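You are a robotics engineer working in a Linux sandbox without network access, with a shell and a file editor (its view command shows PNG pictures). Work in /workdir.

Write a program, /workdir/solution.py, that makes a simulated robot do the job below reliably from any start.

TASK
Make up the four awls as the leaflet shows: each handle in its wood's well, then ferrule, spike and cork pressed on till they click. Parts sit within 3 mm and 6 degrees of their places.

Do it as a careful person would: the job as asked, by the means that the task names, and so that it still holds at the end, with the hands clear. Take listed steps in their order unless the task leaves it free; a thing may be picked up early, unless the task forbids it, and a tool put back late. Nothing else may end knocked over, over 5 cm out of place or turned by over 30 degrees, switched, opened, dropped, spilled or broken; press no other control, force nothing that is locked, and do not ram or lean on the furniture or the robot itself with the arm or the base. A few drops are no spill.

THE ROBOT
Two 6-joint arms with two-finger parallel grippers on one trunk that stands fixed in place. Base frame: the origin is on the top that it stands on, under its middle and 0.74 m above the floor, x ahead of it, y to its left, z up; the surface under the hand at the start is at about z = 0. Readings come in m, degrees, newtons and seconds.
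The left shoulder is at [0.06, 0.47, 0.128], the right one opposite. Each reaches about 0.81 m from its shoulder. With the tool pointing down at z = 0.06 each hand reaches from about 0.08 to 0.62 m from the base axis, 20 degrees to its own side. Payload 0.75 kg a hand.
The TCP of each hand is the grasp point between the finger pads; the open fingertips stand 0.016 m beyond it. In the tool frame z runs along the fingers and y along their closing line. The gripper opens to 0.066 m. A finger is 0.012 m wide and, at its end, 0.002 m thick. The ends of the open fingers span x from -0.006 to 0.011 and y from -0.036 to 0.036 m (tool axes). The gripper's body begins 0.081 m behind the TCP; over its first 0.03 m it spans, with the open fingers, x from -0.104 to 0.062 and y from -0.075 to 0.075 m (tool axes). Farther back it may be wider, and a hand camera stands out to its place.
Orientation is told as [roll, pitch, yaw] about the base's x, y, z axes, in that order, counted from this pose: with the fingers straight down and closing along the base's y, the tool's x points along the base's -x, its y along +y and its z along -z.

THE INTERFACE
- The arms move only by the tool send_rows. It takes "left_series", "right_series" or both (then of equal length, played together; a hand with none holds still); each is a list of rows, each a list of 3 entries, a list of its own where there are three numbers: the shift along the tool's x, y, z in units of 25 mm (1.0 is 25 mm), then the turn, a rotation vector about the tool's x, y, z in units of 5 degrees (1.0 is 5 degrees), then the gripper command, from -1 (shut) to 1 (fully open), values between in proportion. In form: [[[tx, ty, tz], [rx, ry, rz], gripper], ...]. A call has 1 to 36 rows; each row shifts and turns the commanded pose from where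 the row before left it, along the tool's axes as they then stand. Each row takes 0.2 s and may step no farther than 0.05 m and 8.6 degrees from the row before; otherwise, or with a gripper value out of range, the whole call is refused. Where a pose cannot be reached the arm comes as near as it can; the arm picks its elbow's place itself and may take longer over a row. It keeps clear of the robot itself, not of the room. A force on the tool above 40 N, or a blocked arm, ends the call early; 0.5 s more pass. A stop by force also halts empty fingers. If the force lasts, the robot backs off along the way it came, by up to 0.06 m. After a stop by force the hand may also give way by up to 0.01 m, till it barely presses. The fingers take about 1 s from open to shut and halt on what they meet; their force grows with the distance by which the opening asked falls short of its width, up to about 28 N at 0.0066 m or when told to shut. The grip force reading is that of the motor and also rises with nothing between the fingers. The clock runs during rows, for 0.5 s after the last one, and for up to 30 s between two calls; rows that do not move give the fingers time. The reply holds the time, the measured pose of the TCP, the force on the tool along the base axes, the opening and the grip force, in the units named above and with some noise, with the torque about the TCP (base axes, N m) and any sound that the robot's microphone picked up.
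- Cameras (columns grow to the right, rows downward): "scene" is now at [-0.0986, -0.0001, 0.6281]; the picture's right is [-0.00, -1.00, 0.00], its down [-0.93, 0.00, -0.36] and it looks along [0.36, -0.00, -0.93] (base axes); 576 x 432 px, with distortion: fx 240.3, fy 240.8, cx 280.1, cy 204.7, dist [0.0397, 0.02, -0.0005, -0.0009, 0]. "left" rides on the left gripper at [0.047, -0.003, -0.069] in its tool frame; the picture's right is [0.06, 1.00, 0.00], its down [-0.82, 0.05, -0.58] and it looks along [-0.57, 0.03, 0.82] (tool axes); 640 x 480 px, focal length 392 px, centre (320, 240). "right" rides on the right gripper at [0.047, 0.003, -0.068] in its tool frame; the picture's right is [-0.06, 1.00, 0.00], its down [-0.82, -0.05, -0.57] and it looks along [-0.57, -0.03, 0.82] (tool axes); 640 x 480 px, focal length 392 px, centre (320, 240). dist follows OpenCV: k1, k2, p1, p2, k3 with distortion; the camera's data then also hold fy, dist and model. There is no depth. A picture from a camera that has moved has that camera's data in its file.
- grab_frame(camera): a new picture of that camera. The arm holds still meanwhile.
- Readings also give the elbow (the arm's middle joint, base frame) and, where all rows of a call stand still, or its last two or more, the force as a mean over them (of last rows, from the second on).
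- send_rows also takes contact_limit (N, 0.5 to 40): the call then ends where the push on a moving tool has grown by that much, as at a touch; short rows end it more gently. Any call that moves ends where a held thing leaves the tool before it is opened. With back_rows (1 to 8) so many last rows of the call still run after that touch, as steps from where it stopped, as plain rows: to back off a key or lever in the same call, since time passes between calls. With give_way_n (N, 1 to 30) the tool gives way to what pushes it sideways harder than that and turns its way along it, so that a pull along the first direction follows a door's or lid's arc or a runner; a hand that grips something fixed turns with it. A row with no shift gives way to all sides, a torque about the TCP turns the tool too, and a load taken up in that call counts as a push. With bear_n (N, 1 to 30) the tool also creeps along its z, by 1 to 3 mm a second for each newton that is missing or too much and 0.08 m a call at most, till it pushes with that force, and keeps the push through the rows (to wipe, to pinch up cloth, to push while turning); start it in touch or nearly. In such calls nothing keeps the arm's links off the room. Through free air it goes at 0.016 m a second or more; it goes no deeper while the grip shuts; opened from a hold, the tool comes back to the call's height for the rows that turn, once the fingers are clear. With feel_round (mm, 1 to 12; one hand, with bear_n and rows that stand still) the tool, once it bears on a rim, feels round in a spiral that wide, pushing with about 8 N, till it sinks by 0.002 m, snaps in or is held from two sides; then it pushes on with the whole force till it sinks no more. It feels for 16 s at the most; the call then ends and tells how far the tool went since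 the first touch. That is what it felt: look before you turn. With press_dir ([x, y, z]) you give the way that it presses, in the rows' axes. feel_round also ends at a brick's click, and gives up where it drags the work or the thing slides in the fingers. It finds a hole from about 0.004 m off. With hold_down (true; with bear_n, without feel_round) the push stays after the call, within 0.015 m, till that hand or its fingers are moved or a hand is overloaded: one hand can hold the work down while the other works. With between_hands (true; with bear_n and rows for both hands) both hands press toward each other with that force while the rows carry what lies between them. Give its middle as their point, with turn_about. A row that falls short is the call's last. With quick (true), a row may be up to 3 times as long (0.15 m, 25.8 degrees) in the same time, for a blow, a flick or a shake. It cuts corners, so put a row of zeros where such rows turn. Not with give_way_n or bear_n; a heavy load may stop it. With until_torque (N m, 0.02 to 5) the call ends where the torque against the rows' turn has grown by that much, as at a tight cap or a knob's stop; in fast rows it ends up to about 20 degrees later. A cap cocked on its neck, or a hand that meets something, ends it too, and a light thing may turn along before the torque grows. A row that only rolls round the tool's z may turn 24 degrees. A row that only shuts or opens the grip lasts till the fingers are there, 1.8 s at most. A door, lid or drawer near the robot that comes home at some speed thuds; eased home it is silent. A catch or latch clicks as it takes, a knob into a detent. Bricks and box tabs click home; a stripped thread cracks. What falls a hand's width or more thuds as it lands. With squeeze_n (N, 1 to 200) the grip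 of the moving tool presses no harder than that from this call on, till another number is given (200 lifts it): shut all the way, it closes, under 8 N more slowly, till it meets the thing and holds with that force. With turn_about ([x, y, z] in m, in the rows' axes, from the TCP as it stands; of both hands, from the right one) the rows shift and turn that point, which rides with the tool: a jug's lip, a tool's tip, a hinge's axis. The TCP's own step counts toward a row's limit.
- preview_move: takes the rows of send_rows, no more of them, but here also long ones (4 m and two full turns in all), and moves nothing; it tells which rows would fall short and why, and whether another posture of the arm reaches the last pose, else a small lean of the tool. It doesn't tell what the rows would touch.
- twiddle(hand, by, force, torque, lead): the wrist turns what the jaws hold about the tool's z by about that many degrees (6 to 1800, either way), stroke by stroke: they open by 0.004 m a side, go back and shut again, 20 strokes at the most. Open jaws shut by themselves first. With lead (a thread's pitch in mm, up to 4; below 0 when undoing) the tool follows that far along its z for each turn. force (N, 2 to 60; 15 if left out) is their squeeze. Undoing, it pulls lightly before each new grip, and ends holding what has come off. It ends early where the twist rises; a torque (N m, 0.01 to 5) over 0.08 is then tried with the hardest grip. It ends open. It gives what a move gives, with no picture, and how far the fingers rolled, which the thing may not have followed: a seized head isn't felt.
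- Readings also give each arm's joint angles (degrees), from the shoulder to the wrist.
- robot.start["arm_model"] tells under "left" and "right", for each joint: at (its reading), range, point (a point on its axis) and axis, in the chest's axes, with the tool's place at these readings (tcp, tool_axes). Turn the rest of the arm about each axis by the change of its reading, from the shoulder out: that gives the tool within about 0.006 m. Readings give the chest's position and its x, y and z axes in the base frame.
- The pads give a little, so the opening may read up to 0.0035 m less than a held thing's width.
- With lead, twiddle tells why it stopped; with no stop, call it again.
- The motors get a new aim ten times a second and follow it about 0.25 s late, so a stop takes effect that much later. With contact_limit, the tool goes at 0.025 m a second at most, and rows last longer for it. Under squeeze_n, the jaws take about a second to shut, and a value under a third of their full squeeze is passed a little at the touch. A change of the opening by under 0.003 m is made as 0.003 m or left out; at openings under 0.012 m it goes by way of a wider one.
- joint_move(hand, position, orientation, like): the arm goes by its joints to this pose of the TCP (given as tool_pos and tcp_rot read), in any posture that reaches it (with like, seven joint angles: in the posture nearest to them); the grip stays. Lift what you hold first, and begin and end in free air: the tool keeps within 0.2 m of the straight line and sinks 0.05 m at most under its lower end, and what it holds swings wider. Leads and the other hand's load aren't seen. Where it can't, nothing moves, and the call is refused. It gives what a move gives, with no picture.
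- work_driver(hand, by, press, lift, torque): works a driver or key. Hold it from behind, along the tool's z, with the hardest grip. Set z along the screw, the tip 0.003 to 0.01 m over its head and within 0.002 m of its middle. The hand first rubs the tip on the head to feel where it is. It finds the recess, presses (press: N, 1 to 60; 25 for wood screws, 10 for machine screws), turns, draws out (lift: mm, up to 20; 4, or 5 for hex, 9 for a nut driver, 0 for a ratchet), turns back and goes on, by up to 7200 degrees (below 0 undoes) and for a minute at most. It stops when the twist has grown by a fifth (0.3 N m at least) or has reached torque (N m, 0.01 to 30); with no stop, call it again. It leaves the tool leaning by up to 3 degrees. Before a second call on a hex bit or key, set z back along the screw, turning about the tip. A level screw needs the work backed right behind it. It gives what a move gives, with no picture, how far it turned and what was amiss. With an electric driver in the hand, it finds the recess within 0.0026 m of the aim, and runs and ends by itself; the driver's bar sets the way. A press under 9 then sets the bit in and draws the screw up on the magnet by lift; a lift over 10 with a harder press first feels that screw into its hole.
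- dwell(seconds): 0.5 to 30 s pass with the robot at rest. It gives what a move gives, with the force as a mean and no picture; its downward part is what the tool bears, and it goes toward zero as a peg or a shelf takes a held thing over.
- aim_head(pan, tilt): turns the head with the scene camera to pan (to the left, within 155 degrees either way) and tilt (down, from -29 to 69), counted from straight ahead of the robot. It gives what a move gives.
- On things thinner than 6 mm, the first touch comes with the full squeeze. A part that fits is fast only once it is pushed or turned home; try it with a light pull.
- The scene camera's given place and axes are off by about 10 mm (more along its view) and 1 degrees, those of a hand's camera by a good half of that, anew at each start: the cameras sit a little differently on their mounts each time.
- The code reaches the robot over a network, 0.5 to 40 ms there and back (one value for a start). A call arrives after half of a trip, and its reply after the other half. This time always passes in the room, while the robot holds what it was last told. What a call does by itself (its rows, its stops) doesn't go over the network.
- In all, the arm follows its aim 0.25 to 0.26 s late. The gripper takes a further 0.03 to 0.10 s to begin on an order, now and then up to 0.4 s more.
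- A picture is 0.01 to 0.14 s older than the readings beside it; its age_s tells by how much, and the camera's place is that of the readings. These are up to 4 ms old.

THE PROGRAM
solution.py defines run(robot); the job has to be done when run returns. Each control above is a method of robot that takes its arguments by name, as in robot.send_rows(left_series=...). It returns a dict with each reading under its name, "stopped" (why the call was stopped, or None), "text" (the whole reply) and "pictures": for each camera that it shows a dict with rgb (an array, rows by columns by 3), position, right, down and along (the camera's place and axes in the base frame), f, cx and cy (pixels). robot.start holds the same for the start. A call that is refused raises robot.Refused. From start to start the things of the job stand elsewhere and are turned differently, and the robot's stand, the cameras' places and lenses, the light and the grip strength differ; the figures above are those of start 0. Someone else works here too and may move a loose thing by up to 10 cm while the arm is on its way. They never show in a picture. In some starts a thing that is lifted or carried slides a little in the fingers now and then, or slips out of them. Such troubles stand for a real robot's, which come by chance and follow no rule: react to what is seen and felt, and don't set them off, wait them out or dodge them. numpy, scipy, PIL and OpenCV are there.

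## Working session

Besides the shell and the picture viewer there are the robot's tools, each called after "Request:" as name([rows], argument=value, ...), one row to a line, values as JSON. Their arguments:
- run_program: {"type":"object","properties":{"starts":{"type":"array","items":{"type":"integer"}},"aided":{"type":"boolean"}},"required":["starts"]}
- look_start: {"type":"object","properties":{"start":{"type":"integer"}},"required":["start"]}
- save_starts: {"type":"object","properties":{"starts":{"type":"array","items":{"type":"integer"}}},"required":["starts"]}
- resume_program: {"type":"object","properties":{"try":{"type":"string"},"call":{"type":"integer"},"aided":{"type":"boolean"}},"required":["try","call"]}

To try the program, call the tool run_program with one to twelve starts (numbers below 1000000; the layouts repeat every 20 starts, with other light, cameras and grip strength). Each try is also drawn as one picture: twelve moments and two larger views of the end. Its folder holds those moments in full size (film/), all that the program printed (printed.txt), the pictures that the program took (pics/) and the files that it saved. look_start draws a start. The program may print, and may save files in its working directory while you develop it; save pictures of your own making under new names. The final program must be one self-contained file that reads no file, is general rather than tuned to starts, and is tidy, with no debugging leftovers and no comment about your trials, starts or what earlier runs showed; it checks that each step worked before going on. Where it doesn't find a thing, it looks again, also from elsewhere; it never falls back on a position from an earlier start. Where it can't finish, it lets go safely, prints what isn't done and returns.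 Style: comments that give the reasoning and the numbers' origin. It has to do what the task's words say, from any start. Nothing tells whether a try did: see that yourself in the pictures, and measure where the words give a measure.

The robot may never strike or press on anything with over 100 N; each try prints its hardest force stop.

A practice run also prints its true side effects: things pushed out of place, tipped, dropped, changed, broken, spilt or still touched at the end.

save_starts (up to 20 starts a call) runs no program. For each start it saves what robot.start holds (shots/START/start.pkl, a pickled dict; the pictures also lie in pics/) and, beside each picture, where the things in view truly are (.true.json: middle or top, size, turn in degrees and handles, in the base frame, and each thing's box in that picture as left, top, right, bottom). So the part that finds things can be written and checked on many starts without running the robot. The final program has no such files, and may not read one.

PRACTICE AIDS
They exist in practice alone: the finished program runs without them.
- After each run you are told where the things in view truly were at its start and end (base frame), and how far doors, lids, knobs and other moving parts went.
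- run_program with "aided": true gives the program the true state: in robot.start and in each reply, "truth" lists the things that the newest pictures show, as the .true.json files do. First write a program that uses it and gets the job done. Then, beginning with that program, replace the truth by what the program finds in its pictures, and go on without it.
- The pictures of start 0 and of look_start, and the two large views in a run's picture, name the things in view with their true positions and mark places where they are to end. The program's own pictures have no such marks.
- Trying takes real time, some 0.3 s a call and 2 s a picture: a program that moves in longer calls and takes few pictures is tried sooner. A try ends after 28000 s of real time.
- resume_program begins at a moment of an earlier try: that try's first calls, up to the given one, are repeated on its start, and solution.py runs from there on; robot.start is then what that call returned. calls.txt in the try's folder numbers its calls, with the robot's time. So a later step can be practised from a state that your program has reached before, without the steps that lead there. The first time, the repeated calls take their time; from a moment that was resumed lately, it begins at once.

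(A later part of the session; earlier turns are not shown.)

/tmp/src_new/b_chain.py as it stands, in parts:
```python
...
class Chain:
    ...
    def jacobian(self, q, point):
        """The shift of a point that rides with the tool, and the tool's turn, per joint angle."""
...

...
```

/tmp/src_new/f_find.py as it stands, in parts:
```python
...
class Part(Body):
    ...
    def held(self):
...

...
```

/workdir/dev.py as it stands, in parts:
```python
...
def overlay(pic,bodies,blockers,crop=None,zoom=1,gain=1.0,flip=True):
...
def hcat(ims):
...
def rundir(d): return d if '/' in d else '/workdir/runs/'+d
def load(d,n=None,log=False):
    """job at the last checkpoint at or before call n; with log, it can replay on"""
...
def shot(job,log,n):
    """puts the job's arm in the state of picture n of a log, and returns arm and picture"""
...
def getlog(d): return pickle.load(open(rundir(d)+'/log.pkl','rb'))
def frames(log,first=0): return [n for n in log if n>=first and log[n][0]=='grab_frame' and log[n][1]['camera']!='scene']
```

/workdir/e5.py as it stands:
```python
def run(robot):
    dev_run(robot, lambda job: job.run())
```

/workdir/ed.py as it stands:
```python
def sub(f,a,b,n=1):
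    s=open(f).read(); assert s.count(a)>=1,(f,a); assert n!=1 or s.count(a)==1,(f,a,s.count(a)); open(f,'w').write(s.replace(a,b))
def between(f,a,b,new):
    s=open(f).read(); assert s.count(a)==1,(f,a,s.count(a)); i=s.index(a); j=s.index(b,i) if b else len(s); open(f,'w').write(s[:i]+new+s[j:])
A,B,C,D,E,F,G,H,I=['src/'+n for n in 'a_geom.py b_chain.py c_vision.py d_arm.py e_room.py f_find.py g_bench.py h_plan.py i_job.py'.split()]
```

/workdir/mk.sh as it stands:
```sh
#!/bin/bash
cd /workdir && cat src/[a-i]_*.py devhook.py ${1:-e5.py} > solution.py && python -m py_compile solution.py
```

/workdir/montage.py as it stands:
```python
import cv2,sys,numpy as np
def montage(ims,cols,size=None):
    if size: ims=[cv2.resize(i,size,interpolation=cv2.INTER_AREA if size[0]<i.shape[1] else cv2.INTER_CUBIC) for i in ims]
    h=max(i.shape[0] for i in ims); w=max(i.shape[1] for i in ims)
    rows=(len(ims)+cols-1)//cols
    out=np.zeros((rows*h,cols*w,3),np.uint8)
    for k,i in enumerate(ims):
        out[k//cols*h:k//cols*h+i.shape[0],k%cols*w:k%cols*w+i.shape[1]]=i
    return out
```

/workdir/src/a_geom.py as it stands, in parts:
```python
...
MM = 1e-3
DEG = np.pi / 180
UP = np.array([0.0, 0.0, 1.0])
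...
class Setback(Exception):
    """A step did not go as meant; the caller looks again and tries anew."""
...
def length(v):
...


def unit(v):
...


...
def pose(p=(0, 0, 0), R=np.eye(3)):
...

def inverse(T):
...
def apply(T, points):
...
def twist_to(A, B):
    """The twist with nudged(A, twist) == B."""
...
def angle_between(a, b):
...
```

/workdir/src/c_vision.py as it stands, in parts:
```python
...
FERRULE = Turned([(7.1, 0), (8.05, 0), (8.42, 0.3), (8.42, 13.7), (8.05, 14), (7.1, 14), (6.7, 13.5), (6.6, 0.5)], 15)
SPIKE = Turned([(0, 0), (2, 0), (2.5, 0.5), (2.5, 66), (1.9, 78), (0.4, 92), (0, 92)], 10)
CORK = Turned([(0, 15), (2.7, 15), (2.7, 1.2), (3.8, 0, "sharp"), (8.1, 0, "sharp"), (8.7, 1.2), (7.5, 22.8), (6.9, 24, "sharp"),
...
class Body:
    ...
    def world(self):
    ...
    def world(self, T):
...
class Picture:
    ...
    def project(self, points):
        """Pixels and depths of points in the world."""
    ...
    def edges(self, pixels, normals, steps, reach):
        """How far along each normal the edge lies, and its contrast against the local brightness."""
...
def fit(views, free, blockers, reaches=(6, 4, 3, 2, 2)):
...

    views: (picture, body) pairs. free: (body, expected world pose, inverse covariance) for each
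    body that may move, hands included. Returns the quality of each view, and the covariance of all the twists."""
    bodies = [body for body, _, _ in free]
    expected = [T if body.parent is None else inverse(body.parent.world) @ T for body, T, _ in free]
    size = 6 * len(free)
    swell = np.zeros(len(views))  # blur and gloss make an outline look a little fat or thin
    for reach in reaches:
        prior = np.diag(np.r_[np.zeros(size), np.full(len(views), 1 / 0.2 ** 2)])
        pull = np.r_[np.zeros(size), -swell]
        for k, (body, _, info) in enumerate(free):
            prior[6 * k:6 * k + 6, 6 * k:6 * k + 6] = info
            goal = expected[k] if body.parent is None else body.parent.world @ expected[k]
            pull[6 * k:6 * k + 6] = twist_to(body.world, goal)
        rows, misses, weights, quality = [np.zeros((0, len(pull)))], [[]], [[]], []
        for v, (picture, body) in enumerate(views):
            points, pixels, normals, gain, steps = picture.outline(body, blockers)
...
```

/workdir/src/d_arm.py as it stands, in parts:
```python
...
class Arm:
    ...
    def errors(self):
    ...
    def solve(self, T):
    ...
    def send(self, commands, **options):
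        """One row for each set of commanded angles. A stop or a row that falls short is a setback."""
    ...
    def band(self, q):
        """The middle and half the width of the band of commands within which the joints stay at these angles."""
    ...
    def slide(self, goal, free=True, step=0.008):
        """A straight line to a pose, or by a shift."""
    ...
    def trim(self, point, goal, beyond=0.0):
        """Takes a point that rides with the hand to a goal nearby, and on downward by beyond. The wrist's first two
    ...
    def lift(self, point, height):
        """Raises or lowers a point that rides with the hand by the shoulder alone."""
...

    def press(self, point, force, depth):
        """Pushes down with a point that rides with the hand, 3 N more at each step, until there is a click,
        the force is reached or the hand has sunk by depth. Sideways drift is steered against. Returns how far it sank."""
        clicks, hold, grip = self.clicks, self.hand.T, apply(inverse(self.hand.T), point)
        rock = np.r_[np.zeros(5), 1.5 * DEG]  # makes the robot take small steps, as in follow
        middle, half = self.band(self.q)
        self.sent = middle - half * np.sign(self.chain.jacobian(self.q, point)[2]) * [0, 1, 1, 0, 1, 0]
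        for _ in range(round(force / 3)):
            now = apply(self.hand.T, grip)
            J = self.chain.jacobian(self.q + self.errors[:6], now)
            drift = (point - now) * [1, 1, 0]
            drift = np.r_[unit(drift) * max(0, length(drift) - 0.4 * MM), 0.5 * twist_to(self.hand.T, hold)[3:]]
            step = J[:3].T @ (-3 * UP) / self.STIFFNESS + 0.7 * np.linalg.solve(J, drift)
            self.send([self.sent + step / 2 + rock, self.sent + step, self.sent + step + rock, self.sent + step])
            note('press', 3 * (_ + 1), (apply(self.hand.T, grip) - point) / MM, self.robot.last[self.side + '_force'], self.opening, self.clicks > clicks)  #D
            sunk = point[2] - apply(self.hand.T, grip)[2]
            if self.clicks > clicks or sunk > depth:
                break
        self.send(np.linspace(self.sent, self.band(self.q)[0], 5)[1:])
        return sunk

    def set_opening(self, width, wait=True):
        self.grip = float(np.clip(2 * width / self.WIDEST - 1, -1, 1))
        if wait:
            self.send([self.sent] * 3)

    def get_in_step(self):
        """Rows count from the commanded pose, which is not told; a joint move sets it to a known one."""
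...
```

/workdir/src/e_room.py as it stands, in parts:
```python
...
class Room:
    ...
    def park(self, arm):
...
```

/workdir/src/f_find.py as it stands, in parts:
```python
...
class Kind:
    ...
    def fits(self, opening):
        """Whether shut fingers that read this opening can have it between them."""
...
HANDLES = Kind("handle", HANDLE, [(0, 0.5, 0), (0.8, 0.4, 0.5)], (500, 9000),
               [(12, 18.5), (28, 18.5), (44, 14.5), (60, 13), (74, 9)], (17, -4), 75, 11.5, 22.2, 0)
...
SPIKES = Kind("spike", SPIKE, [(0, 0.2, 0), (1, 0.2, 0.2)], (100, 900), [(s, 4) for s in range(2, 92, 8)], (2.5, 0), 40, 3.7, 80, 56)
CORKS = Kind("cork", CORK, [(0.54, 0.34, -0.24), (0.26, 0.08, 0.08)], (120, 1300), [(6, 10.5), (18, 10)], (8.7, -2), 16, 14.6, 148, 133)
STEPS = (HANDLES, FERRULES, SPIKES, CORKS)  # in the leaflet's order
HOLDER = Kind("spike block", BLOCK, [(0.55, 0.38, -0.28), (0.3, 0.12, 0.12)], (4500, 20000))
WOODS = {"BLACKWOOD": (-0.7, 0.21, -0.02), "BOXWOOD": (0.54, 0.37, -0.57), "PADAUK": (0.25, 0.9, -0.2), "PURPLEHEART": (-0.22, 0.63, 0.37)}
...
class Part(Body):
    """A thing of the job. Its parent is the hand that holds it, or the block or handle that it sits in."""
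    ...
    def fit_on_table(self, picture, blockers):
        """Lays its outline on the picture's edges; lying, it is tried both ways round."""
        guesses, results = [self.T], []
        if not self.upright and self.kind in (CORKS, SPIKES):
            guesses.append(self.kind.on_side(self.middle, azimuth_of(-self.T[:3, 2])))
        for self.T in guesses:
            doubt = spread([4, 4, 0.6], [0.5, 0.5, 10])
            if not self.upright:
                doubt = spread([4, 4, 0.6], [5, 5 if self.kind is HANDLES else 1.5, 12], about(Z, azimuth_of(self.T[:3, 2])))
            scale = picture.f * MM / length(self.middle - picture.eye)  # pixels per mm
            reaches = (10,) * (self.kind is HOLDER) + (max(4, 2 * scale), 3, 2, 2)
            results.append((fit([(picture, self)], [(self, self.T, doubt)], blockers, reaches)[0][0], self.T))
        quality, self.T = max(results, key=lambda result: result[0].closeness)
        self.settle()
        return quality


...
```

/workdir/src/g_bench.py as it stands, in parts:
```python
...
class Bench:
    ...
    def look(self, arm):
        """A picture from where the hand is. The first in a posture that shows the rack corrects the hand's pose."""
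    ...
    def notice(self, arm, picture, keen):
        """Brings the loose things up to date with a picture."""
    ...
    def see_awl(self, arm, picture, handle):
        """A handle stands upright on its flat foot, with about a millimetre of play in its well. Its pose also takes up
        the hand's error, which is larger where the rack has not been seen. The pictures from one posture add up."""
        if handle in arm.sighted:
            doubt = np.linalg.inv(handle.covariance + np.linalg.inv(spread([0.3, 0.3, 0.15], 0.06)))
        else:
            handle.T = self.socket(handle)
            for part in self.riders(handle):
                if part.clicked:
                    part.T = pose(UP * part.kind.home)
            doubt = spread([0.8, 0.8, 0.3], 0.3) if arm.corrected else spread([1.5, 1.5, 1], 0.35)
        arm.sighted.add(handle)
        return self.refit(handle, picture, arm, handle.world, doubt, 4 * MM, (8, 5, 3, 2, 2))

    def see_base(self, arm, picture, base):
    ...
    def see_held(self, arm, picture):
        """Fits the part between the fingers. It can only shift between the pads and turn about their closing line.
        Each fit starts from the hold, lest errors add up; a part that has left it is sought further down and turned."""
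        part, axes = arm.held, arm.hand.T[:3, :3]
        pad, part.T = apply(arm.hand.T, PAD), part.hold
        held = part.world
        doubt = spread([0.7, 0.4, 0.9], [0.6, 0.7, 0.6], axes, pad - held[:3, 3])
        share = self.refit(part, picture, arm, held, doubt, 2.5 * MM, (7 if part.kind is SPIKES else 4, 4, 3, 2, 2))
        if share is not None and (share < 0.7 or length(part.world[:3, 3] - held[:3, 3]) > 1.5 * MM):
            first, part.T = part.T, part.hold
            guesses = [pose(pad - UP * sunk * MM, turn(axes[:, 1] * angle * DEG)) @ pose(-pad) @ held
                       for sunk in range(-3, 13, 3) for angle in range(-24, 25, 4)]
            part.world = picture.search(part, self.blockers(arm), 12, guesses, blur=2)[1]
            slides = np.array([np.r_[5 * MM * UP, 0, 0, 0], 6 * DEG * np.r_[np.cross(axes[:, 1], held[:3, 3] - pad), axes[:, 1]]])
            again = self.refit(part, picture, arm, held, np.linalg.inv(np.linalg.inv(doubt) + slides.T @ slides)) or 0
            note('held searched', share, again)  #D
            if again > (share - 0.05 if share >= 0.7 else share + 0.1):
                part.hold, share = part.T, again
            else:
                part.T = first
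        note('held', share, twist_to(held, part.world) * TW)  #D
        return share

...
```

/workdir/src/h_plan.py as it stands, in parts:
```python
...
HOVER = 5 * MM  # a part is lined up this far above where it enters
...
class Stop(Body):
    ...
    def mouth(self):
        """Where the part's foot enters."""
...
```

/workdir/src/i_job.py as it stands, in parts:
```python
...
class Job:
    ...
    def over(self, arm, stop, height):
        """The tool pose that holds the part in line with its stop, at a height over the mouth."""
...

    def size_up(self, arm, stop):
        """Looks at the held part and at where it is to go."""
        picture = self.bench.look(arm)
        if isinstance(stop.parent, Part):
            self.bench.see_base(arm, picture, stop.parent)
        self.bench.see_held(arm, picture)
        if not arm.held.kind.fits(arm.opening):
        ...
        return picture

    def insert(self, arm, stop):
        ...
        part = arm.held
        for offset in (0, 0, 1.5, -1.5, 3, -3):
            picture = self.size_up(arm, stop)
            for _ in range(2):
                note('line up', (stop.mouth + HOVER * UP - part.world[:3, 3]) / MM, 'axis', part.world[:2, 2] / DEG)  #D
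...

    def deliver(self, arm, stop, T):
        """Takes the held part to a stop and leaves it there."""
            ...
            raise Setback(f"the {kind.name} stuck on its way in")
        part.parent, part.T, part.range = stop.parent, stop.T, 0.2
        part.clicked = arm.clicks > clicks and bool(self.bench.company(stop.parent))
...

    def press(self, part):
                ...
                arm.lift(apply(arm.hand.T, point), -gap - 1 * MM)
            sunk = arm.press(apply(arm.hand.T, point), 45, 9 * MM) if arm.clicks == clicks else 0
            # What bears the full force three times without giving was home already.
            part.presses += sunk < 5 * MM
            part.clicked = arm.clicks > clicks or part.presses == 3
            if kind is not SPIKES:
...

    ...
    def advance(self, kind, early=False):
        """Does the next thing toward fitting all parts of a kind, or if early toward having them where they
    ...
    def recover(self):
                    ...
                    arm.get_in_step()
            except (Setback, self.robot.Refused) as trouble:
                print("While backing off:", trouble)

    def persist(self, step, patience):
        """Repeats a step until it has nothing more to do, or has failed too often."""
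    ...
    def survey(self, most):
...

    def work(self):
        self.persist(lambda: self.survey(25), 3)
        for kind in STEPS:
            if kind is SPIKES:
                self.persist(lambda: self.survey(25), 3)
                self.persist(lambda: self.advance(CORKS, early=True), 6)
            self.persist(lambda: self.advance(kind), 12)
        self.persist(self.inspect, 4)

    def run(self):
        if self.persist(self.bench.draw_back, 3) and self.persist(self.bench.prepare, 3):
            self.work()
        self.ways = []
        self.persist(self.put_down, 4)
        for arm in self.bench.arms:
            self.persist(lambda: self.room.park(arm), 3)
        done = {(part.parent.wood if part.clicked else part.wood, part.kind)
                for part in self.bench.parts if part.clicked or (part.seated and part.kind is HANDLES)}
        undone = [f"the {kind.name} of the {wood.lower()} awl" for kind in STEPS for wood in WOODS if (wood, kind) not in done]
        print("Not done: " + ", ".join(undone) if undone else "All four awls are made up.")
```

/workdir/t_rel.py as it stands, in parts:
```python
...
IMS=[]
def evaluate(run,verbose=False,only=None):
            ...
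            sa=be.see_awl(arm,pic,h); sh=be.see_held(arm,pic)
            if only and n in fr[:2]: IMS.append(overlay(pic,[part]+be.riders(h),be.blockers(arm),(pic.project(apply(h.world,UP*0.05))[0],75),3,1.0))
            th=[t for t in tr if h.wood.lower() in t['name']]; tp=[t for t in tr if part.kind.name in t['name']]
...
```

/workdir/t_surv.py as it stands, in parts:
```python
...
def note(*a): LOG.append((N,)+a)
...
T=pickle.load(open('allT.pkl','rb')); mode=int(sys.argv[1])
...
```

```bash
cd /workdir && sed -i 's/4 \* MM, (8, 5, 3, 2, 2))/4 * MM, (5, 4, 3, 2, 2))/; s/spread(\[0.8, 0.8, 0.3\], 0.3)/spread([0.8, 0.8, 0.3], 0.2)/' src/g_bench.py && cp src/g_bench.py /tmp/g.py && 
t(){ python t_rel.py q 033_start0 033_start1 | grep ${1:-spike}; cp /tmp/c.py src/c_vision.py; cp /tmp/g.py src/g_bench.py; }
echo base; t
echo r2.45; sed -i 's/(2.5, 0.5), (2.5, 66)/(2.45, 0.5), (2.45, 66)/' src/c_vision.py; t
echo r2.55; sed -i 's/(2.5, 0.5), (2.5, 66)/(2.55, 0.5), (2.55, 66)/' src/c_vision.py; t
echo nochamfer; sed -i 's/(2, 0), (2.5, 0.5)/(2.35, 0), (2.5, 0.15)/' src/c_vision.py; t
echo swell.5; sed -i 's/1 \/ 0.2 \*\* 2/1 \/ 0.5 ** 2/' src/c_vision.py; t e
```

```text
base
spike 15 mean [ 0.67 -0.17 -1.14] sd [0.58 0.24 0.85] max [1.59 0.46 2.77]
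r2.45
spike 15 mean [ 0.49 -0.16 -1.07] sd [0.55 0.23 0.82] max [1.36 0.46 2.48]
r2.55
spike 15 mean [ 0.82 -0.18 -1.14] sd [0.65 0.24 0.86] max [1.84 0.45 2.65]
nochamfer
spike 15 mean [ 0.71 -0.17 -1.08] sd [0.51 0.24 0.97] max [1.58 0.46 2.70]
swell.5
ferrule 12 mean [-0.03  0.06  0.01] sd [0.43 0.33 0.39] max [0.98 0.70 0.62]
spike 15 mean [ 0.50 -0.12 -1.01] sd [0.58 0.23 0.88] max [1.43 0.47 2.60]
cork 15 mean [-0.37  0.19 -0.15] sd [0.60 0.49 0.53] max [1.47 1.09 1.22]
```

```bash
cd /workdir && sed -i 's/(pic.project(apply(h.world,UP\*0.05))\[0\],75),3,1.0)/(pic.project(part.world[:3,3])[0],37),6,1.0)/' t_rel.py; cat > t_x.py <<'EOF'
from t_rel import *
import t_rel
for run,only in (('033_start0',[398]),('033_start1',[507,543])):
    evaluate(run,True,only)
cv2.imwrite('v/m.png',np.vstack([hcat(IMS[0::2]),hcat(IMS[1::2])]))
EOF
python t_x.py 2>&1 | grep -v 'look\|slid' | cut -c1-200
```

```text
[388] base 0.95 part 0.92 [ 0.02 59.93  5.98] [-0.20 -0.17]
[388] see spike 0.92
[388] base 0.95 part 0.94 [-0.04 59.86  5.92] [-0.48 -0.56]
[388] see spike 0.95
[388] held 0.94 [-0.11 -0.66 -0.49 -0.35 -0.12 -0.00]
[388] held 0.87 [-0.33 -0.90 -0.23 -0.61  0.13  0.01]
[388] held 0.93 [-0.16 -0.71 -0.92 -0.34 -0.18  0.00]
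[388] held 0.90 [ 0.05 -0.37 -0.76 -0.06 -0.31  0.01]
398 spike PURP el 71 C zp -2.7 zh 0.0 mv -0.7 -0.9 0.4 [ 0.50  0.30 -2.80] a0.96 h0.93 t0/1
[496] base 0.90 part 0.82 [  0.06 -60.09   5.96] [-0.08 -0.05]
[496] see spike 0.82
[496] base 0.91 part 0.75 [  0.15 -60.17   5.94] [-0.14  0.01]
[496] see spike 0.91
[496] held searched 0.88 0.90
[496] held 0.90 [ 0.44  0.30 -2.91  0.30 -0.37  0.01]
[496] held 0.93 [-0.05  0.07 -0.11 -0.00  0.04  0.00]
[496] held 0.83 [-0.01  0.17 -0.03  0.04  0.03  0.00]
[496] held 0.90 [-0.01  0.13 -0.36 -0.03  0.04 -0.00]
507 spike BOXW el 44 - zp -2.3 zh -0.5 mv 0.7 -2.9 0.5 [ 1.40 -0.10 -1.80] a0.93 h0.83 t2/1
[532] base 0.94 part 0.88 [  0.01 -20.00   5.99] [ 0.05 -0.09]
[532] see spike 0.88
[532] base 0.88 part 0.80 [  0.12 -20.08   5.99] [-0.05  0.15]
[532] see spike 0.88
[532] held searched 0.87 0.90
[532] held 0.90 [ 0.17 -0.00 -2.85  0.01 -0.12 -0.00]
[532] held 0.87 [-0.04 -0.09 -0.10 -0.09  0.03  0.00]
[532] held 0.94 [-0.12 -0.03 -0.02 -0.05  0.08  0.00]
[532] held 0.94 [-0.19  0.07 -0.13  0.05  0.14 -0.00]
543 spike PADA el 52 C zp -2.4 zh -0.1 mv -0.1 -2.9 0.1 [ 1.60 -0.50 -2.20] a0.85 h0.94 t1/1
```

View /workdir/v/m.png

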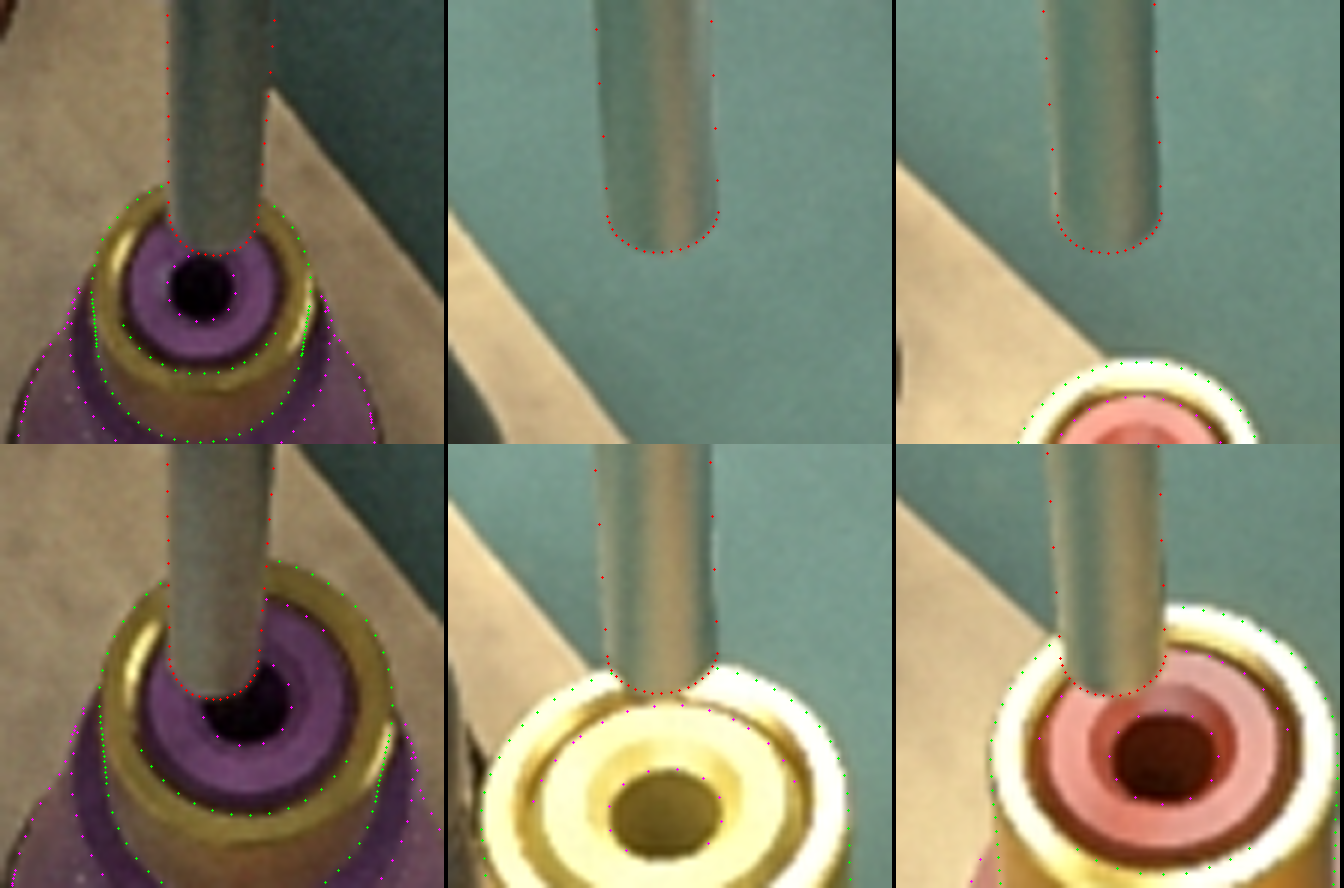

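```bash
cd /workdir && sed -i 's/held\[:3, 3\]) > 1.5 \* MM)/held[:3, 3]) > 2.5 * MM)/' src/g_bench.py && cp src/g_bench.py /tmp/g.py && 
t(){ python t_rel.py q 033_start0 033_start1 | grep ${1:-spike}; cp /tmp/c.py src/c_vision.py; cp /tmp/g.py src/g_bench.py; }
echo base; t e
echo trust25; sed -i 's/(0, 92)\], 10)/(0, 92)], 25)/' src/c_vision.py; t
echo trust25 r2.45; sed -i 's/(0, 92)\], 10)/(0, 92)], 25)/; s/(2.5, 0.5), (2.5, 66)/(2.45, 0.5), (2.45, 66)/' src/c_vision.py; t
echo trust25 swell.4; sed -i 's/(0, 92)\], 10)/(0, 92)], 25)/; s/1 \/ 0.2 \*\* 2/1 \/ 0.4 ** 2/' src/c_vision.py; t e
echo r2.45 swell.4; sed -i 's/(2.5, 0.5), (2.5, 66)/(2.45, 0.5), (2.45, 66)/; s/1 \/ 0.2 \*\* 2/1 \/ 0.4 ** 2/' src/c_vision.py; t e
```

```text
base
ferrule 12 mean [-0.05  0.05  0.18] sd [0.43 0.32 0.37] max [1.01 0.67 0.65]
spike 15 mean [ 0.49 -0.17 -0.84] sd [0.38 0.24 0.88] max [1.03 0.47 2.77]
cork 16 mean [-0.34  0.12  0.04] sd [0.57 0.48 0.57] max [1.45 1.00 1.57]
trust25
spike 14 mean [ 0.45 -0.14 -1.16] sd [0.43 0.24 0.70] max [1.40 0.46 2.87]
trust25 r2.45
spike 15 mean [ 0.31 -0.14 -1.07] sd [0.59 0.23 0.69] max [1.78 0.46 2.85]
trust25 swell.4
ferrule 12 mean [-0.04  0.05  0.03] sd [0.43 0.32 0.42] max [0.98 0.67 0.64]
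spike 15 mean [ 0.31 -0.13 -0.94] sd [0.55 0.23 0.87] max [1.64 0.48 2.88]
cork 15 mean [-0.34  0.16 -0.07] sd [0.60 0.48 0.56] max [1.42 0.97 1.10]
r2.45 swell.4
ferrule 12 mean [-0.04  0.05  0.03] sd [0.43 0.32 0.42] max [0.98 0.67 0.64]
spike 15 mean [ 0.26 -0.14 -0.69] sd [0.43 0.22 0.94] max [1.18 0.49 2.42]
cork 15 mean [-0.35  0.17 -0.07] sd [0.61 0.49 0.55] max [1.47 1.01 1.06]
```

```bash
cd /workdir && python - <<'EOF'
from ed import *
sub(C,"(2.5, 0.5), (2.5, 66)","(2.46, 0.5), (2.46, 66)")
sub(C,"1 / 0.2 ** 2","1 / 0.3 ** 2")
sub(G,"4 * MM, (5, 4, 3, 2, 2))","4 * MM, (5, 4, 3, 2, 2), 12)")
between(D,"    def press(self, point, force, depth):","    def set_opening",'''    def press(self, point, force, depth):
        """Pushes down with a point that rides with the hand, 3 N more at each step. Sideways drift is steered against. It ends
        at a click, after sinking by depth, or on sliding off. Tells whether it was borne up to the full force instead."""
        clicks, hold, grip = self.clicks, self.hand.T, apply(inverse(self.hand.T), point)
        rock = np.r_[np.zeros(5), 1.5 * DEG]  # makes the robot take small steps, as in follow
        middle, half = self.band(self.q)
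        self.sent = middle - half * np.sign(self.chain.jacobian(self.q, point)[2]) * [0, 1, 1, 0, 1, 0]
        for _ in range(round(force / 3)):
            now = apply(self.hand.T, grip)
            J = self.chain.jacobian(self.q + self.errors[:6], now)
            drift = (point - now) * [1, 1, 0]
            drift = np.r_[unit(drift) * max(0, length(drift) - 0.4 * MM), 0.5 * twist_to(self.hand.T, hold)[3:]]
            step = J[:3].T @ (-3 * UP) / self.STIFFNESS + 0.7 * np.linalg.solve(J, drift)
            self.send([self.sent + step / 2 + rock, self.sent + step, self.sent + step + rock, self.sent + step])
            note('press', 3 * (_ + 1), (apply(self.hand.T, grip) - point) / MM, self.robot.last[self.side + '_force'], self.opening, self.clicks > clicks)  #D
            moved = apply(self.hand.T, grip) - point
            borne = self.clicks == clicks and -moved[2] < depth and length(moved[:2]) < 2.5 * MM
            if not borne:
                break
        self.relax()
        return borne

    def relax(self):
        """Takes the push off whatever the hand bears on."""
        self.send(np.linspace(self.sent, self.band(self.q)[0], 5)[1:])

''')
between(I,"    def size_up(self, arm, stop):","    def deliver(",'''    def size_up(self, arm, base=None):
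        """Looks at the held part, and at the awl or block that it is to go in."""
        picture = self.bench.look(arm)
        if isinstance(base, Part):
            share = self.bench.see_base(arm, picture, base)
            note('base', share, base.T[:3, 3] / MM, base.T[:2, 2] / DEG)  #D
        self.bench.see_held(arm, picture)
        if not arm.held.kind.fits(arm.opening):
            raise Setback(f"the {arm.held.kind.name} was not between the fingers")
        return picture

    def insert(self, arm, stop):
        """Lines the part up and dips it in by the shoulder alone, which presses with some 9 N if it lands
        on the rim. One picture tells least along its line of sight, so further tries go that way."""
        part, further = arm.held, 0
        for offset in (0, 0, 1.5, -1.5, 3, -3):
            picture = self.size_up(arm, stop.parent)
            for _ in range(2):
                note('line up', (stop.mouth + HOVER * UP - part.world[:3, 3]) / MM, 'axis', part.world[:2, 2] / DEG)  #D
                if length(stop.mouth + HOVER * UP - part.world[:3, 3]) < 3 * MM and angle_between(part.world[:3, 2], UP) < 2 * DEG:
                    break
                arm.slide(self.over(arm, stop, HOVER))
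                picture = self.size_up(arm, stop.parent)
            aim = stop.mouth + (further + offset * MM) * unit((part.world[:3, 3] - picture.eye) * [1, 1, 0])
            if length((aim - part.world[:3, 3])[:2]) > 1 * MM:
                arm.trim(part.world[:3, 3], aim + 0.7 * HOVER * UP)
                note('trimmed', (part.world[:3, 3] - aim) / MM)  #D
            arm.trim(part.world[:3, 3], aim, 7 * MM)
            note('dipped', offset, further / MM, (part.world[:3, 3] - aim) / MM, self.robot.last[arm.side + '_force'])  #D
            self.size_up(arm)
            sunk = stop.mouth[2] - part.world[2, 3]
            note('dipped seen', (part.world[:3, 3] - stop.mouth) / MM)  #D
            if sunk > 4 * MM:
                return
            # A foot that seems to be below the rim on which it stands is nearer to the camera than it seems.
            further = np.clip(0.5 * sunk, -1.2 * MM, 1.2 * MM)
            arm.lift(part.world[:3, 3], HOVER + sunk)
        raise Setback(f"the {part.kind.name} would not go in")

    def lower(self, arm, stop):
        """Lowers the part to where it comes to rest. The catch holds it 1 mm short of home until it is pressed."""
        part = arm.held
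        rest = stop.world[2, 3] + (1 * MM if stop.parent and part.kind is not HANDLES else 0)
        for _ in range(4):
            height = part.world[2, 3] - rest
            if height > 1 * MM:
                arm.slide(-min(height, 0.012) * UP, free=False, step=0.004)
                note('lowered', (part.world[:3, 3] - stop.world[:3, 3]) / MM, self.robot.last[arm.side + '_force'])  #D
        if part.kind is CORKS and stop.parent:
            # Beside the spike it would have gone down just as easily, but only on the spike is it borne.
            for _ in range(2):
                arm.lift(part.world[:3, 3], -5 * MM)
                note('tried', (part.world[:3, 3] - stop.world[:3, 3]) / MM, self.robot.last[arm.side + '_force'])  #D
        arm.relax()
        if not -6 * MM < part.world[2, 3] - rest < 0.4 * max(stop.depth, 0.01):
            arm.slide((stop.mouth[2] + HOVER - part.world[2, 3]) * UP, free=False, step=0.004)
            raise Setback(f"the {part.kind.name} did not come to rest in its place")

''')
sub(I,"picture = self.size_up(arm, stop)\n        if (length(twist_to(hold","picture = self.size_up(arm, stop.parent)\n        if (length(twist_to(hold")
between(I,"""            self.size_up(arm, stop)
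        # The catch""","        part.parent, part.T, part.range","""            self.size_up(arm)
        self.lower(arm, stop)
""")
sub(I,"""            sunk = arm.press(apply(arm.hand.T, point), 45, 9 * MM) if arm.clicks == clicks else 0
            # What bears the full force three times without giving was home already.
            part.presses += sunk < 5 * MM
""","""            # The stiffest, the ferrule, takes some 23 N. What bears half as much again three times was home already.
            part.presses += arm.clicks == clicks and arm.press(apply(arm.hand.T, point), 36, 7 * MM)
""")
sub(I,"""            except (Setback, self.robot.Refused) as trouble:
                print("Setback:", trouble)
""","""            except Exception as trouble:  # besides setbacks: a refused call, or a fit with nothing to go on
                print("Setback:", trouble)
                isinstance(trouble, Setback) or traceback.print_exc(file=sys.stdout)  #D
""")
between(I,"    def work(self):",None,'''    def work(self):
        self.persist(lambda: self.survey(25), 3)
        for kind in STEPS:
            if kind is SPIKES:
                self.persist(lambda: self.survey(25), 3)
                self.persist(lambda: self.advance(CORKS, early=True), 6)
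            self.persist(lambda: self.advance(kind), 12)
        self.persist(self.inspect, 4)

    def undone(self):
        done = {(part.parent.wood if part.clicked else part.wood, part.kind)
                for part in self.bench.parts if part.clicked or (part.seated and part.kind is HANDLES)}
        return [f"the {kind.name} of the {wood.lower()} awl" for kind in STEPS for wood in WOODS if (wood, kind) not in done]

    def run(self):
        if self.persist(self.bench.draw_back, 3) and self.persist(self.bench.prepare, 3):
            self.work()
            if self.undone():
                self.work()
        self.ways = []
        self.persist(self.put_down, 4)
        for arm in self.bench.arms:
            self.persist(lambda: self.room.park(arm), 3)
        print("Not done: " + ", ".join(self.undone()) if self.undone() else "All four awls are made up.")
''')
EOF
./mk.sh e5.py && python lint.py; cat t_surv.py | head -30; sed -n 125,275p src/f_find.py
```

```text
unused ['BOX_EDGES', 'base64', 'os', 'run']
unused methods ['persistent_id', 'persistent_load']
odd attrs []
from dev import *
import dev
LOG=[]
def note(*a): LOG.append((N,)+a)
dev.note=note
T=pickle.load(open('allT.pkl','rb')); mode=int(sys.argv[1])
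for s in map(int,sys.argv[2:]):
    d='%s_start%d'%('027' if s<10 else '028',s); log=getlog(d); ck=pickle.load(open(rundir(d)+'/checks.pkl','rb')); n0=min(ck); job=load(d,n0); b=job.bench; LOG.clear(); t0=time.time()
    for i,N in enumerate(frames(log,n0+1)[:24]):
        arm,pic=shot(job,log,N); b.notice(arm,pic,keen=i>=mode)
    out=[]
    for t in T[s]:
        k=[k for k in STEPS if k.name in t['name']]
        if not k: continue
        e=min([length((p.middle-t['centre'])[:2]) for p in b.of_kind(k[0])],default=1)
        if e>0.011: out.append((t['name'],t['centre'][:2],round(e*1e3)))
    print(s,[len(b.of_kind(k)) for k in STEPS],'views',i+1,'last new',max(l[0] for l in LOG if l[1] in('new','block')),out,[(l[0],l[2],l[3][:2].round().tolist()) for l in LOG if l[1]=='forget'],'t%.0f'%(time.time()-t0),flush=True)
        pixels, depth = self.picture.project(apply(T, np.vstack(shape.pieces)))
        corner = np.floor(pixels.min(0)).astype(int) - margin
        return corner, np.ceil(pixels.max(0)).astype(int) + margin - corner

    def crop(self, image, corner, size):
        return cv2.warpAffine(image, np.c_[np.eye(2), -corner], tuple(size), flags=cv2.INTER_NEAREST)

    def match(self, shape, T, reach):
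        """Slides the silhouette over the picture. The score is how much it covers of things, less how
        much there is of them in a rim around it. Returns the best score and the pose for it."""
        corner, size = self.window(shape, T, 6)
        inside = self.picture.silhouette(shape, T, corner, size)
        rim = cv2.dilate(inside, np.ones((11, 11), np.uint8)) - cv2.dilate(inside, np.ones((3, 3), np.uint8))
        free = self.crop(self.free, corner - reach, size + 2 * reach).astype(np.float32)
        thing = self.crop(self.thing, corner - reach, size + 2 * reach) * free
        (inner, seen), (outer, rim_seen) = [[cv2.matchTemplate(image, mask.astype(np.float32), cv2.TM_CCORR) / mask.sum()
                                             for image in (thing, free)] for mask in (inside, rim)]
        score = inner / np.maximum(seen, 0.75) - outer / np.maximum(rim_seen, 0.3) - 0.1 * (1 - seen)
        _, best, _, at = cv2.minMaxLoc(score)
        middle = apply(T, np.vstack(shape.pieces).mean(0))
        return best, shifted(T, self.picture.on_level(self.picture.project(middle)[0] + at - reach, middle[2]) - middle)

    def within(self, body):
        """The share of the body that is in view, how much of that stands out, and its colour."""
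        corner, size = self.window(body.shape, body.world, 2)
        if size.max() > 2000:
            return 0, 0, np.zeros(3)
        inside = self.picture.silhouette(body.shape, body.world, corner, size) > 0
        seen = inside & (self.crop(self.free, corner, size) > 0)
        if not seen.any():
            return 0, 0, np.zeros(3)
        return seen.sum() / inside.sum(), self.crop(self.thing, corner, size)[seen].mean(), np.median(self.crop(self.colour, corner, size)[seen], 0)

    def explain(self, body):
        mask = self.picture.silhouette(body.shape, body.world, np.zeros(2), self.picture.size)
        self.free[cv2.dilate(mask, np.ones((5, 5), np.uint8)) > 0] = 0

    def blobs(self):
        """Middles, half sizes (pixels) and areas (square mm, across the line of sight) of what stands out."""
        mask = cv2.morphologyEx(((self.thing > 0.7) & (self.free > 0)).astype(np.uint8), cv2.MORPH_OPEN, np.ones((3, 3), np.uint8))
        _, _, stats, middles = cv2.connectedComponentsWithStats(mask)
        for box, middle in zip(stats[1:], middles[1:]):
            place = self.picture.on_level(middle, 0.01)
            area = box[4] * (self.picture.project(place)[1] / self.picture.f / MM) ** 2
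            if area > 50 and self.in_range(place if area < 1000 else self.picture.on_level(middle, 0.035), self.picture.eye):
                yield middle, box[2:4] // 2, area

    @staticmethod
    def in_range(places, eye):
        """Small parts are told apart up to 0.45 m away, and looking down by 35 degrees or more."""
        return length(places - eye) < min(0.45, eye[2] / np.sin(35 * DEG))

    def recognise(self, kind, guesses, reach, blockers):
        """Tries these poses for a thing. Returns a merit and the thing, if silhouette, colour and edges
        agree. The mat's own pale flecks score up to 0.7 as small parts."""
        score, T = max((self.match(kind.shape, T, reach) for T in guesses), key=lambda result: result[0])
        part = Part(kind, T)
        seen, _, colour = self.within(part)
        if seen < 0.65 or score < (0.68 if kind in (FERRULES, CORKS) else 0.55) + (1 - seen) / 2:
            return 0, None
        if (np.abs(colour - kind.colour[0]) > 1.8 * kind.colour[1]).any():
            return 0, None
        quality = part.fit_on_table(self.picture, blockers)
        if kind is HANDLES:  # light changes the brightness more than the hue
            misfit, part.wood = min((length((colour - WOODS[wood]) * [0.5, 1, 1]), wood) for wood in WOODS)
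            if misfit > 0.3:
                return 0, None
        part.range = length(part.middle - self.picture.eye) + 1 - seen
        part.dbg = (score, seen, colour, quality)  #D
        least = 0.9 if kind is HOLDER else 0.6  # slid along its length, the block still has 0.8 of its edges right
        return (score + quality.closeness, part) if quality.share > least and score + quality.share > 1.45 else (0, None)

    def discover(self, kinds, blockers, keen):
        """The things that explain the blobs. The largest go first, since they may touch smaller ones.
        A keen look also allows for things that have fallen over."""
        found, tried = [], []
        while len(tried) < 30:
            fresh = [blob for blob in self.blobs() if all(length(blob[0] - other) > 2 for other in tried)]
            if not fresh:
                break
            pixel, half, area = max(fresh, key=lambda blob: blob[2])
            tried.append(pixel)
            best, thing = 0, None
            for kind in kinds:
                if kind.areas[0] < area < kind.areas[1] and (thing is None or thing.kind is CORKS):
                    for fallen, guesses in enumerate(kind.rests(self.picture, pixel)):
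                        if not fallen or (keen and best < 1.6):
                            merit, part = self.recognise(kind, guesses, 4 + half // 2, blockers + found)
                            if merit - 0.25 * fallen > max(best, 1.1):
                                best, thing = merit - 0.25 * fallen, part
                                part.range += 0.3 * fallen
            if thing:
                found.append(thing)
                self.explain(thing)
        return found


def lettering(word, size):
    ink = cv2.putText(np.zeros((120, 900), np.uint8), word, (10, 90), cv2.FONT_HERSHEY_SIMPLEX, 3, 255, 12)
    x, y, width, height = cv2.boundingRect(ink)
    return cv2.resize(ink[y:y + height, x:x + width].astype(np.float32), size, interpolation=cv2.INTER_AREA)


def read_labels(picture, rack, blockers):
    """For each well, how like each wood's name its label is; zeros where the label is not in clear view."""
    likeness = np.zeros((4, 4))
    x, y = np.meshgrid(*[np.arange(half - 0.8 * MM, 0.8 * MM - half, -0.25 * MM) for half in LABEL_HALF], indexing="ij")
    for k, well in enumerate(WELLS):
        points = apply(rack.T, well + np.c_[x.ravel() + LABEL_AT[0], y.ravel(), 0 * x.ravel()])
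        pixels, depth = picture.project(points)
        if picture.inside(pixels).all() and depth.max() < 0.36 and not any(b.hides(picture.eye, points[::7]).any() for b in blockers):
            grey = picture.sample(pixels.reshape(*x.shape, 2)).mean(2)
            ink = np.clip(1 - grey / np.percentile(grey, 85), 0, 1)
            columns, rows = (np.flatnonzero(inked >= 0.4 * inked.max()) for inked in (ink.max(0), ink.mean(1)))
            ink = cv2.GaussianBlur(ink[rows[0]:rows[-1] + 1, columns[0]:columns[-1] + 1], (0, 0), 1)
            for j, word in enumerate(WOODS):
                model = cv2.GaussianBlur(lettering(word, ink.shape[::-1]), (0, 0), 2)
                likeness[k, j] = cv2.matchTemplate(ink, model, cv2.TM_CCOEFF_NORMED)[0, 0]
    return likeness


def find_rack(picture):
    """The rack and the leaflet behind it, roughly, from the head's picture: the rack is the bar of pale
    wood that best fills a box of its size. Returns None if there is none."""
    cell = 2 * MM
    x, y = np.meshgrid(np.arange(0.6, 0.05, -cell), np.arange(0.45, -0.45, -cell), indexing="ij")
    shade = np.log(picture.sample(picture.project(np.stack([x, y, 0 * x + RACK_HEIGHT], -1))[0]) + 8)
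    red, green, _ = np.moveaxis(shade - np.median(shade, (0, 1)), -1, 0)
    wood = np.clip((red - green) / 0.4, 0, 1) * np.clip(red / 0.6, 0, 1)
    down, across = (np.mgrid[:185, :185] - 92) * cell
    results = []
    for yaw in np.radians(np.arange(-20, 21, 2)):
        beyond = np.maximum(np.abs(across * np.cos(yaw) - down * np.sin(yaw)) - 0.145, np.abs(across * np.sin(yaw) + down * np.cos(yaw)) - 0.04)
        inside, rim = beyond < 0, (beyond >= 0) & (beyond < 0.02)
        _, score, _, (u, v) = cv2.minMaxLoc(cv2.filter2D(wood, -1, inside / inside.sum() - rim / rim.sum()))
        results.append((score, pose([x[v, u], y[v, u], RACK_HEIGHT], about(Z, yaw))))
    score, T = max(results, key=lambda result: result[0])
    rack = Body(RACK, T)
    rack.T = picture.search(rack, [], 10, [T @ pose([0.012, 0, 0], about(Z, a * DEG)) for a in (-2, 0, 2)], blur=1.2)[1]
    leaflet = Body(LEAFLET, pose([0.16, 0, -RACK_HEIGHT]), rack)
    sure, leaflet.world = picture.search(leaflet, [], 50, [leaflet.world @ pose(R=about(Z, a * DEG)) for a in range(-8, 9, 2)], blur=2)
    for body in (rack, leaflet):
        level = body.world.copy()
        level[2, 3] = RACK_HEIGHT if body is rack else 0
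        fit([(picture, body)], [(body, level, spread([20, 20, 0.1], [0.1, 0.1, 3]))], [], (6, 4, 3, 2, 2) if body is leaflet else (3, 2, 2))
    return (rack.T, leaflet.T) if score > 0.3 and sure > 0.5 else None
```

```bash
cd /workdir && (python t_surv.py 10 0 2 4 6 8 10 12 14 16 18 > /tmp/s1.txt 2>&1 & python t_surv.py 10 1 3 5 7 9 11 13 15 17 19 > /tmp/s2.txt 2>&1; wait); cat /tmp/s1.txt /tmp/s2.txt | cut -c1-220
```

```text
0 [4, 4, 4, 4] views 7 last new 59 [] [] t4
2 [4, 4, 4, 4] views 7 last new 60 [] [] t4
4 [4, 4, 4, 4] views 9 last new 65 [] [] t4
6 [4, 4, 4, 4] views 12 last new 71 [] [] t5
8 [4, 4, 4, 4] views 9 last new 63 [] [] t4
10 [4, 4, 4, 4] views 24 last new 51 [] [] t12
12 [4, 4, 4, 4] views 5 last new 56 [] [] t3
14 [4, 4, 0, 4] views 13 last new 67 [('steel spike', [0.328, -0.255], 1000), ('steel spike', [0.308, -0.289], 1000), ('steel spike', [0.288, -0.324], 1000), ('steel spike', [0.268, -0.358], 1000)] [] t5
16 [4, 4, 4, 4] views 24 last new 68 [] [] t11
18 [4, 4, 4, 4] views 12 last new 59 [] [] t6
1 [4, 4, 4, 4] views 24 last new 69 [] [] t12
3 [4, 4, 4, 4] views 11 last new 60 [] [] t5
5 [4, 4, 4, 4] views 9 last new 59 [] [] t4
7 [4, 4, 4, 4] views 24 last new 53 [] [] t12
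9 [4, 4, 4, 4] views 11 last new 63 [] [] t5
11 [4, 4, 4, 4] views 11 last new 71 [] [] t5
13 [4, 4, 4, 4] views 7 last new 61 [] [] t3
15 [4, 4, 4, 4] views 3 last new 49 [] [] t2
17 [4, 4, 4, 4] views 5 last new 55 [] [] t2
19 [4, 4, 4, 4] views 16 last new 68 [] [] t6
```

```bash
cd /workdir && cat > t_x.py <<'EOF'
from dev import *
import dev
dev.note=lambda *a:None
d='028_start14'; log=getlog(d); ck=pickle.load(open(rundir(d)+'/checks.pkl','rb')); n0=min(ck); job=load(d,n0); b=job.bench
old=Part.fit_on_table; ims=[]
def f(self,pic,bl):
    q=old(self,pic,bl)
    if self.kind is HOLDER: print(N,self.middle/MM,q); ims.append(overlay(pic,[self],bl,(pic.project(self.middle)[0],150),1.5))
    return q
Part.fit_on_table=f
for i,N in enumerate(frames(log,n0+1)[:24]):
    arm,pic=shot(job,log,N); b.notice(arm,pic,keen=i>=10)
cv2.imwrite('v/m.png',montage(ims[:6],3))
EOF
python t_x.py
```

```text
49 [ 322.17 -264.57   13.20] Quality(share=np.float64(0.6633663366336634), count=101, closeness=np.float64(0.6491655112189256))
51 [ 298.94 -303.39   13.20] Quality(share=np.float64(0.7865168539325843), count=89, closeness=np.float64(0.7555491484832676))
67 [ 300.50 -300.28   13.20] Quality(share=np.float64(0.8762886597938144), count=97, closeness=np.float64(0.8268277846355205))
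75 [ 288.47 -321.36   13.20] Quality(share=np.float64(0.8217821782178217), count=101, closeness=np.float64(0.8067182008715108))
```

View /workdir/v/m.png

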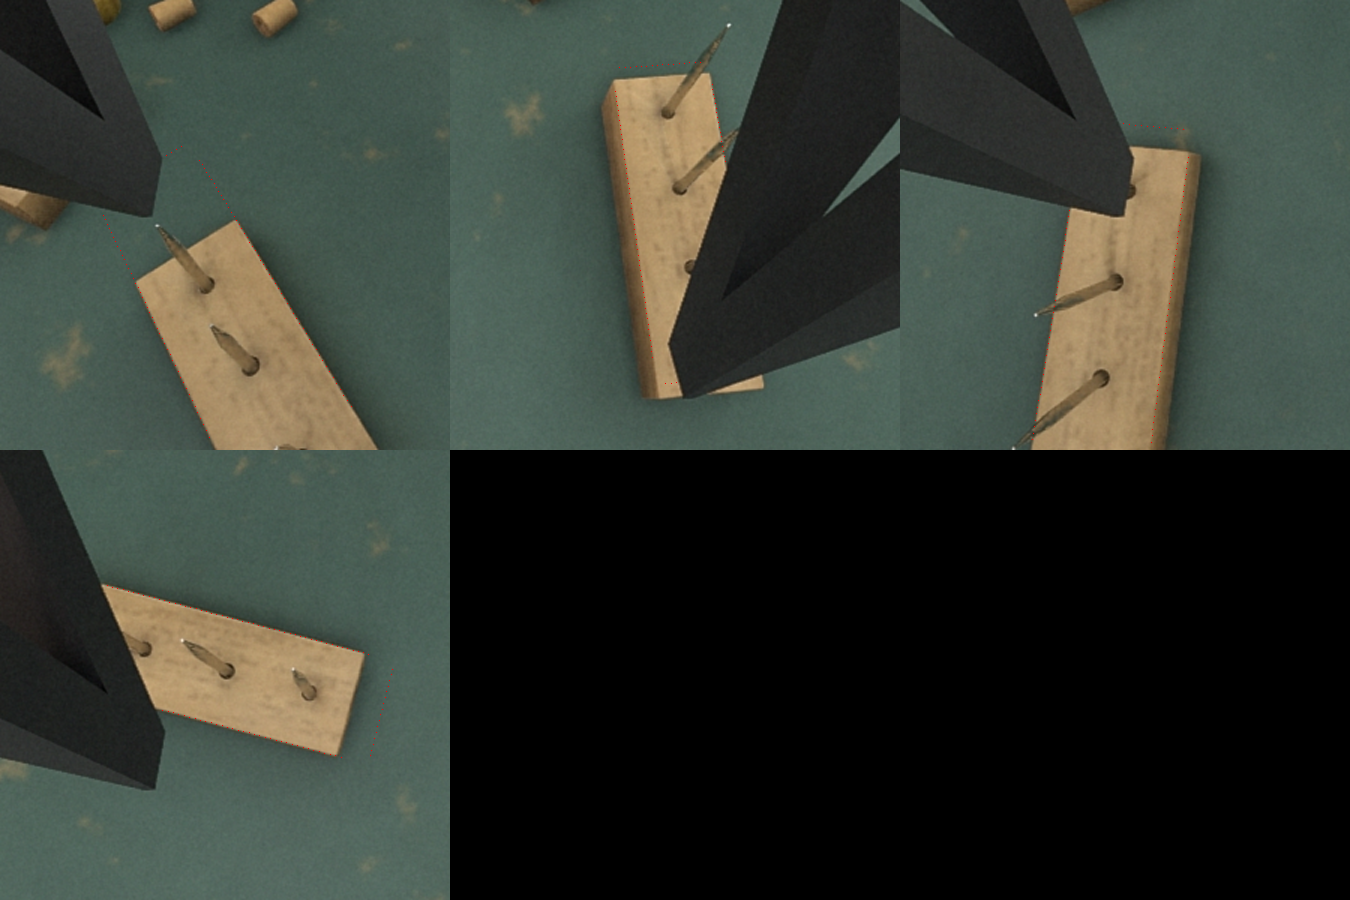

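```bash
cd /workdir && python - <<'EOF'
from ed import *
sub(F,'''"""Lays its outline on the picture's edges; lying, it is tried both ways round."""
        guesses, results = [self.T], []
''','''"""Lays its outline on the picture's edges. Lying, it is tried both ways round; the block, at places along its length."""
        guesses, results = [self.T], []
        if self.kind is HOLDER:
            guesses += [self.T @ pose([0, shift * MM, 0]) for shift in (-20, -10, 10, 20)]
''')
EOF
python t_surv.py 10 14 15 12 | cut -c1-200; ./mk.sh e5.py
```

```text
14 [4, 4, 4, 4] views 13 last new 67 [] [] t5
15 [4, 4, 4, 4] views 3 last new 49 [] [] t2
12 [4, 4, 4, 4] views 5 last new 56 [] [] t3
```

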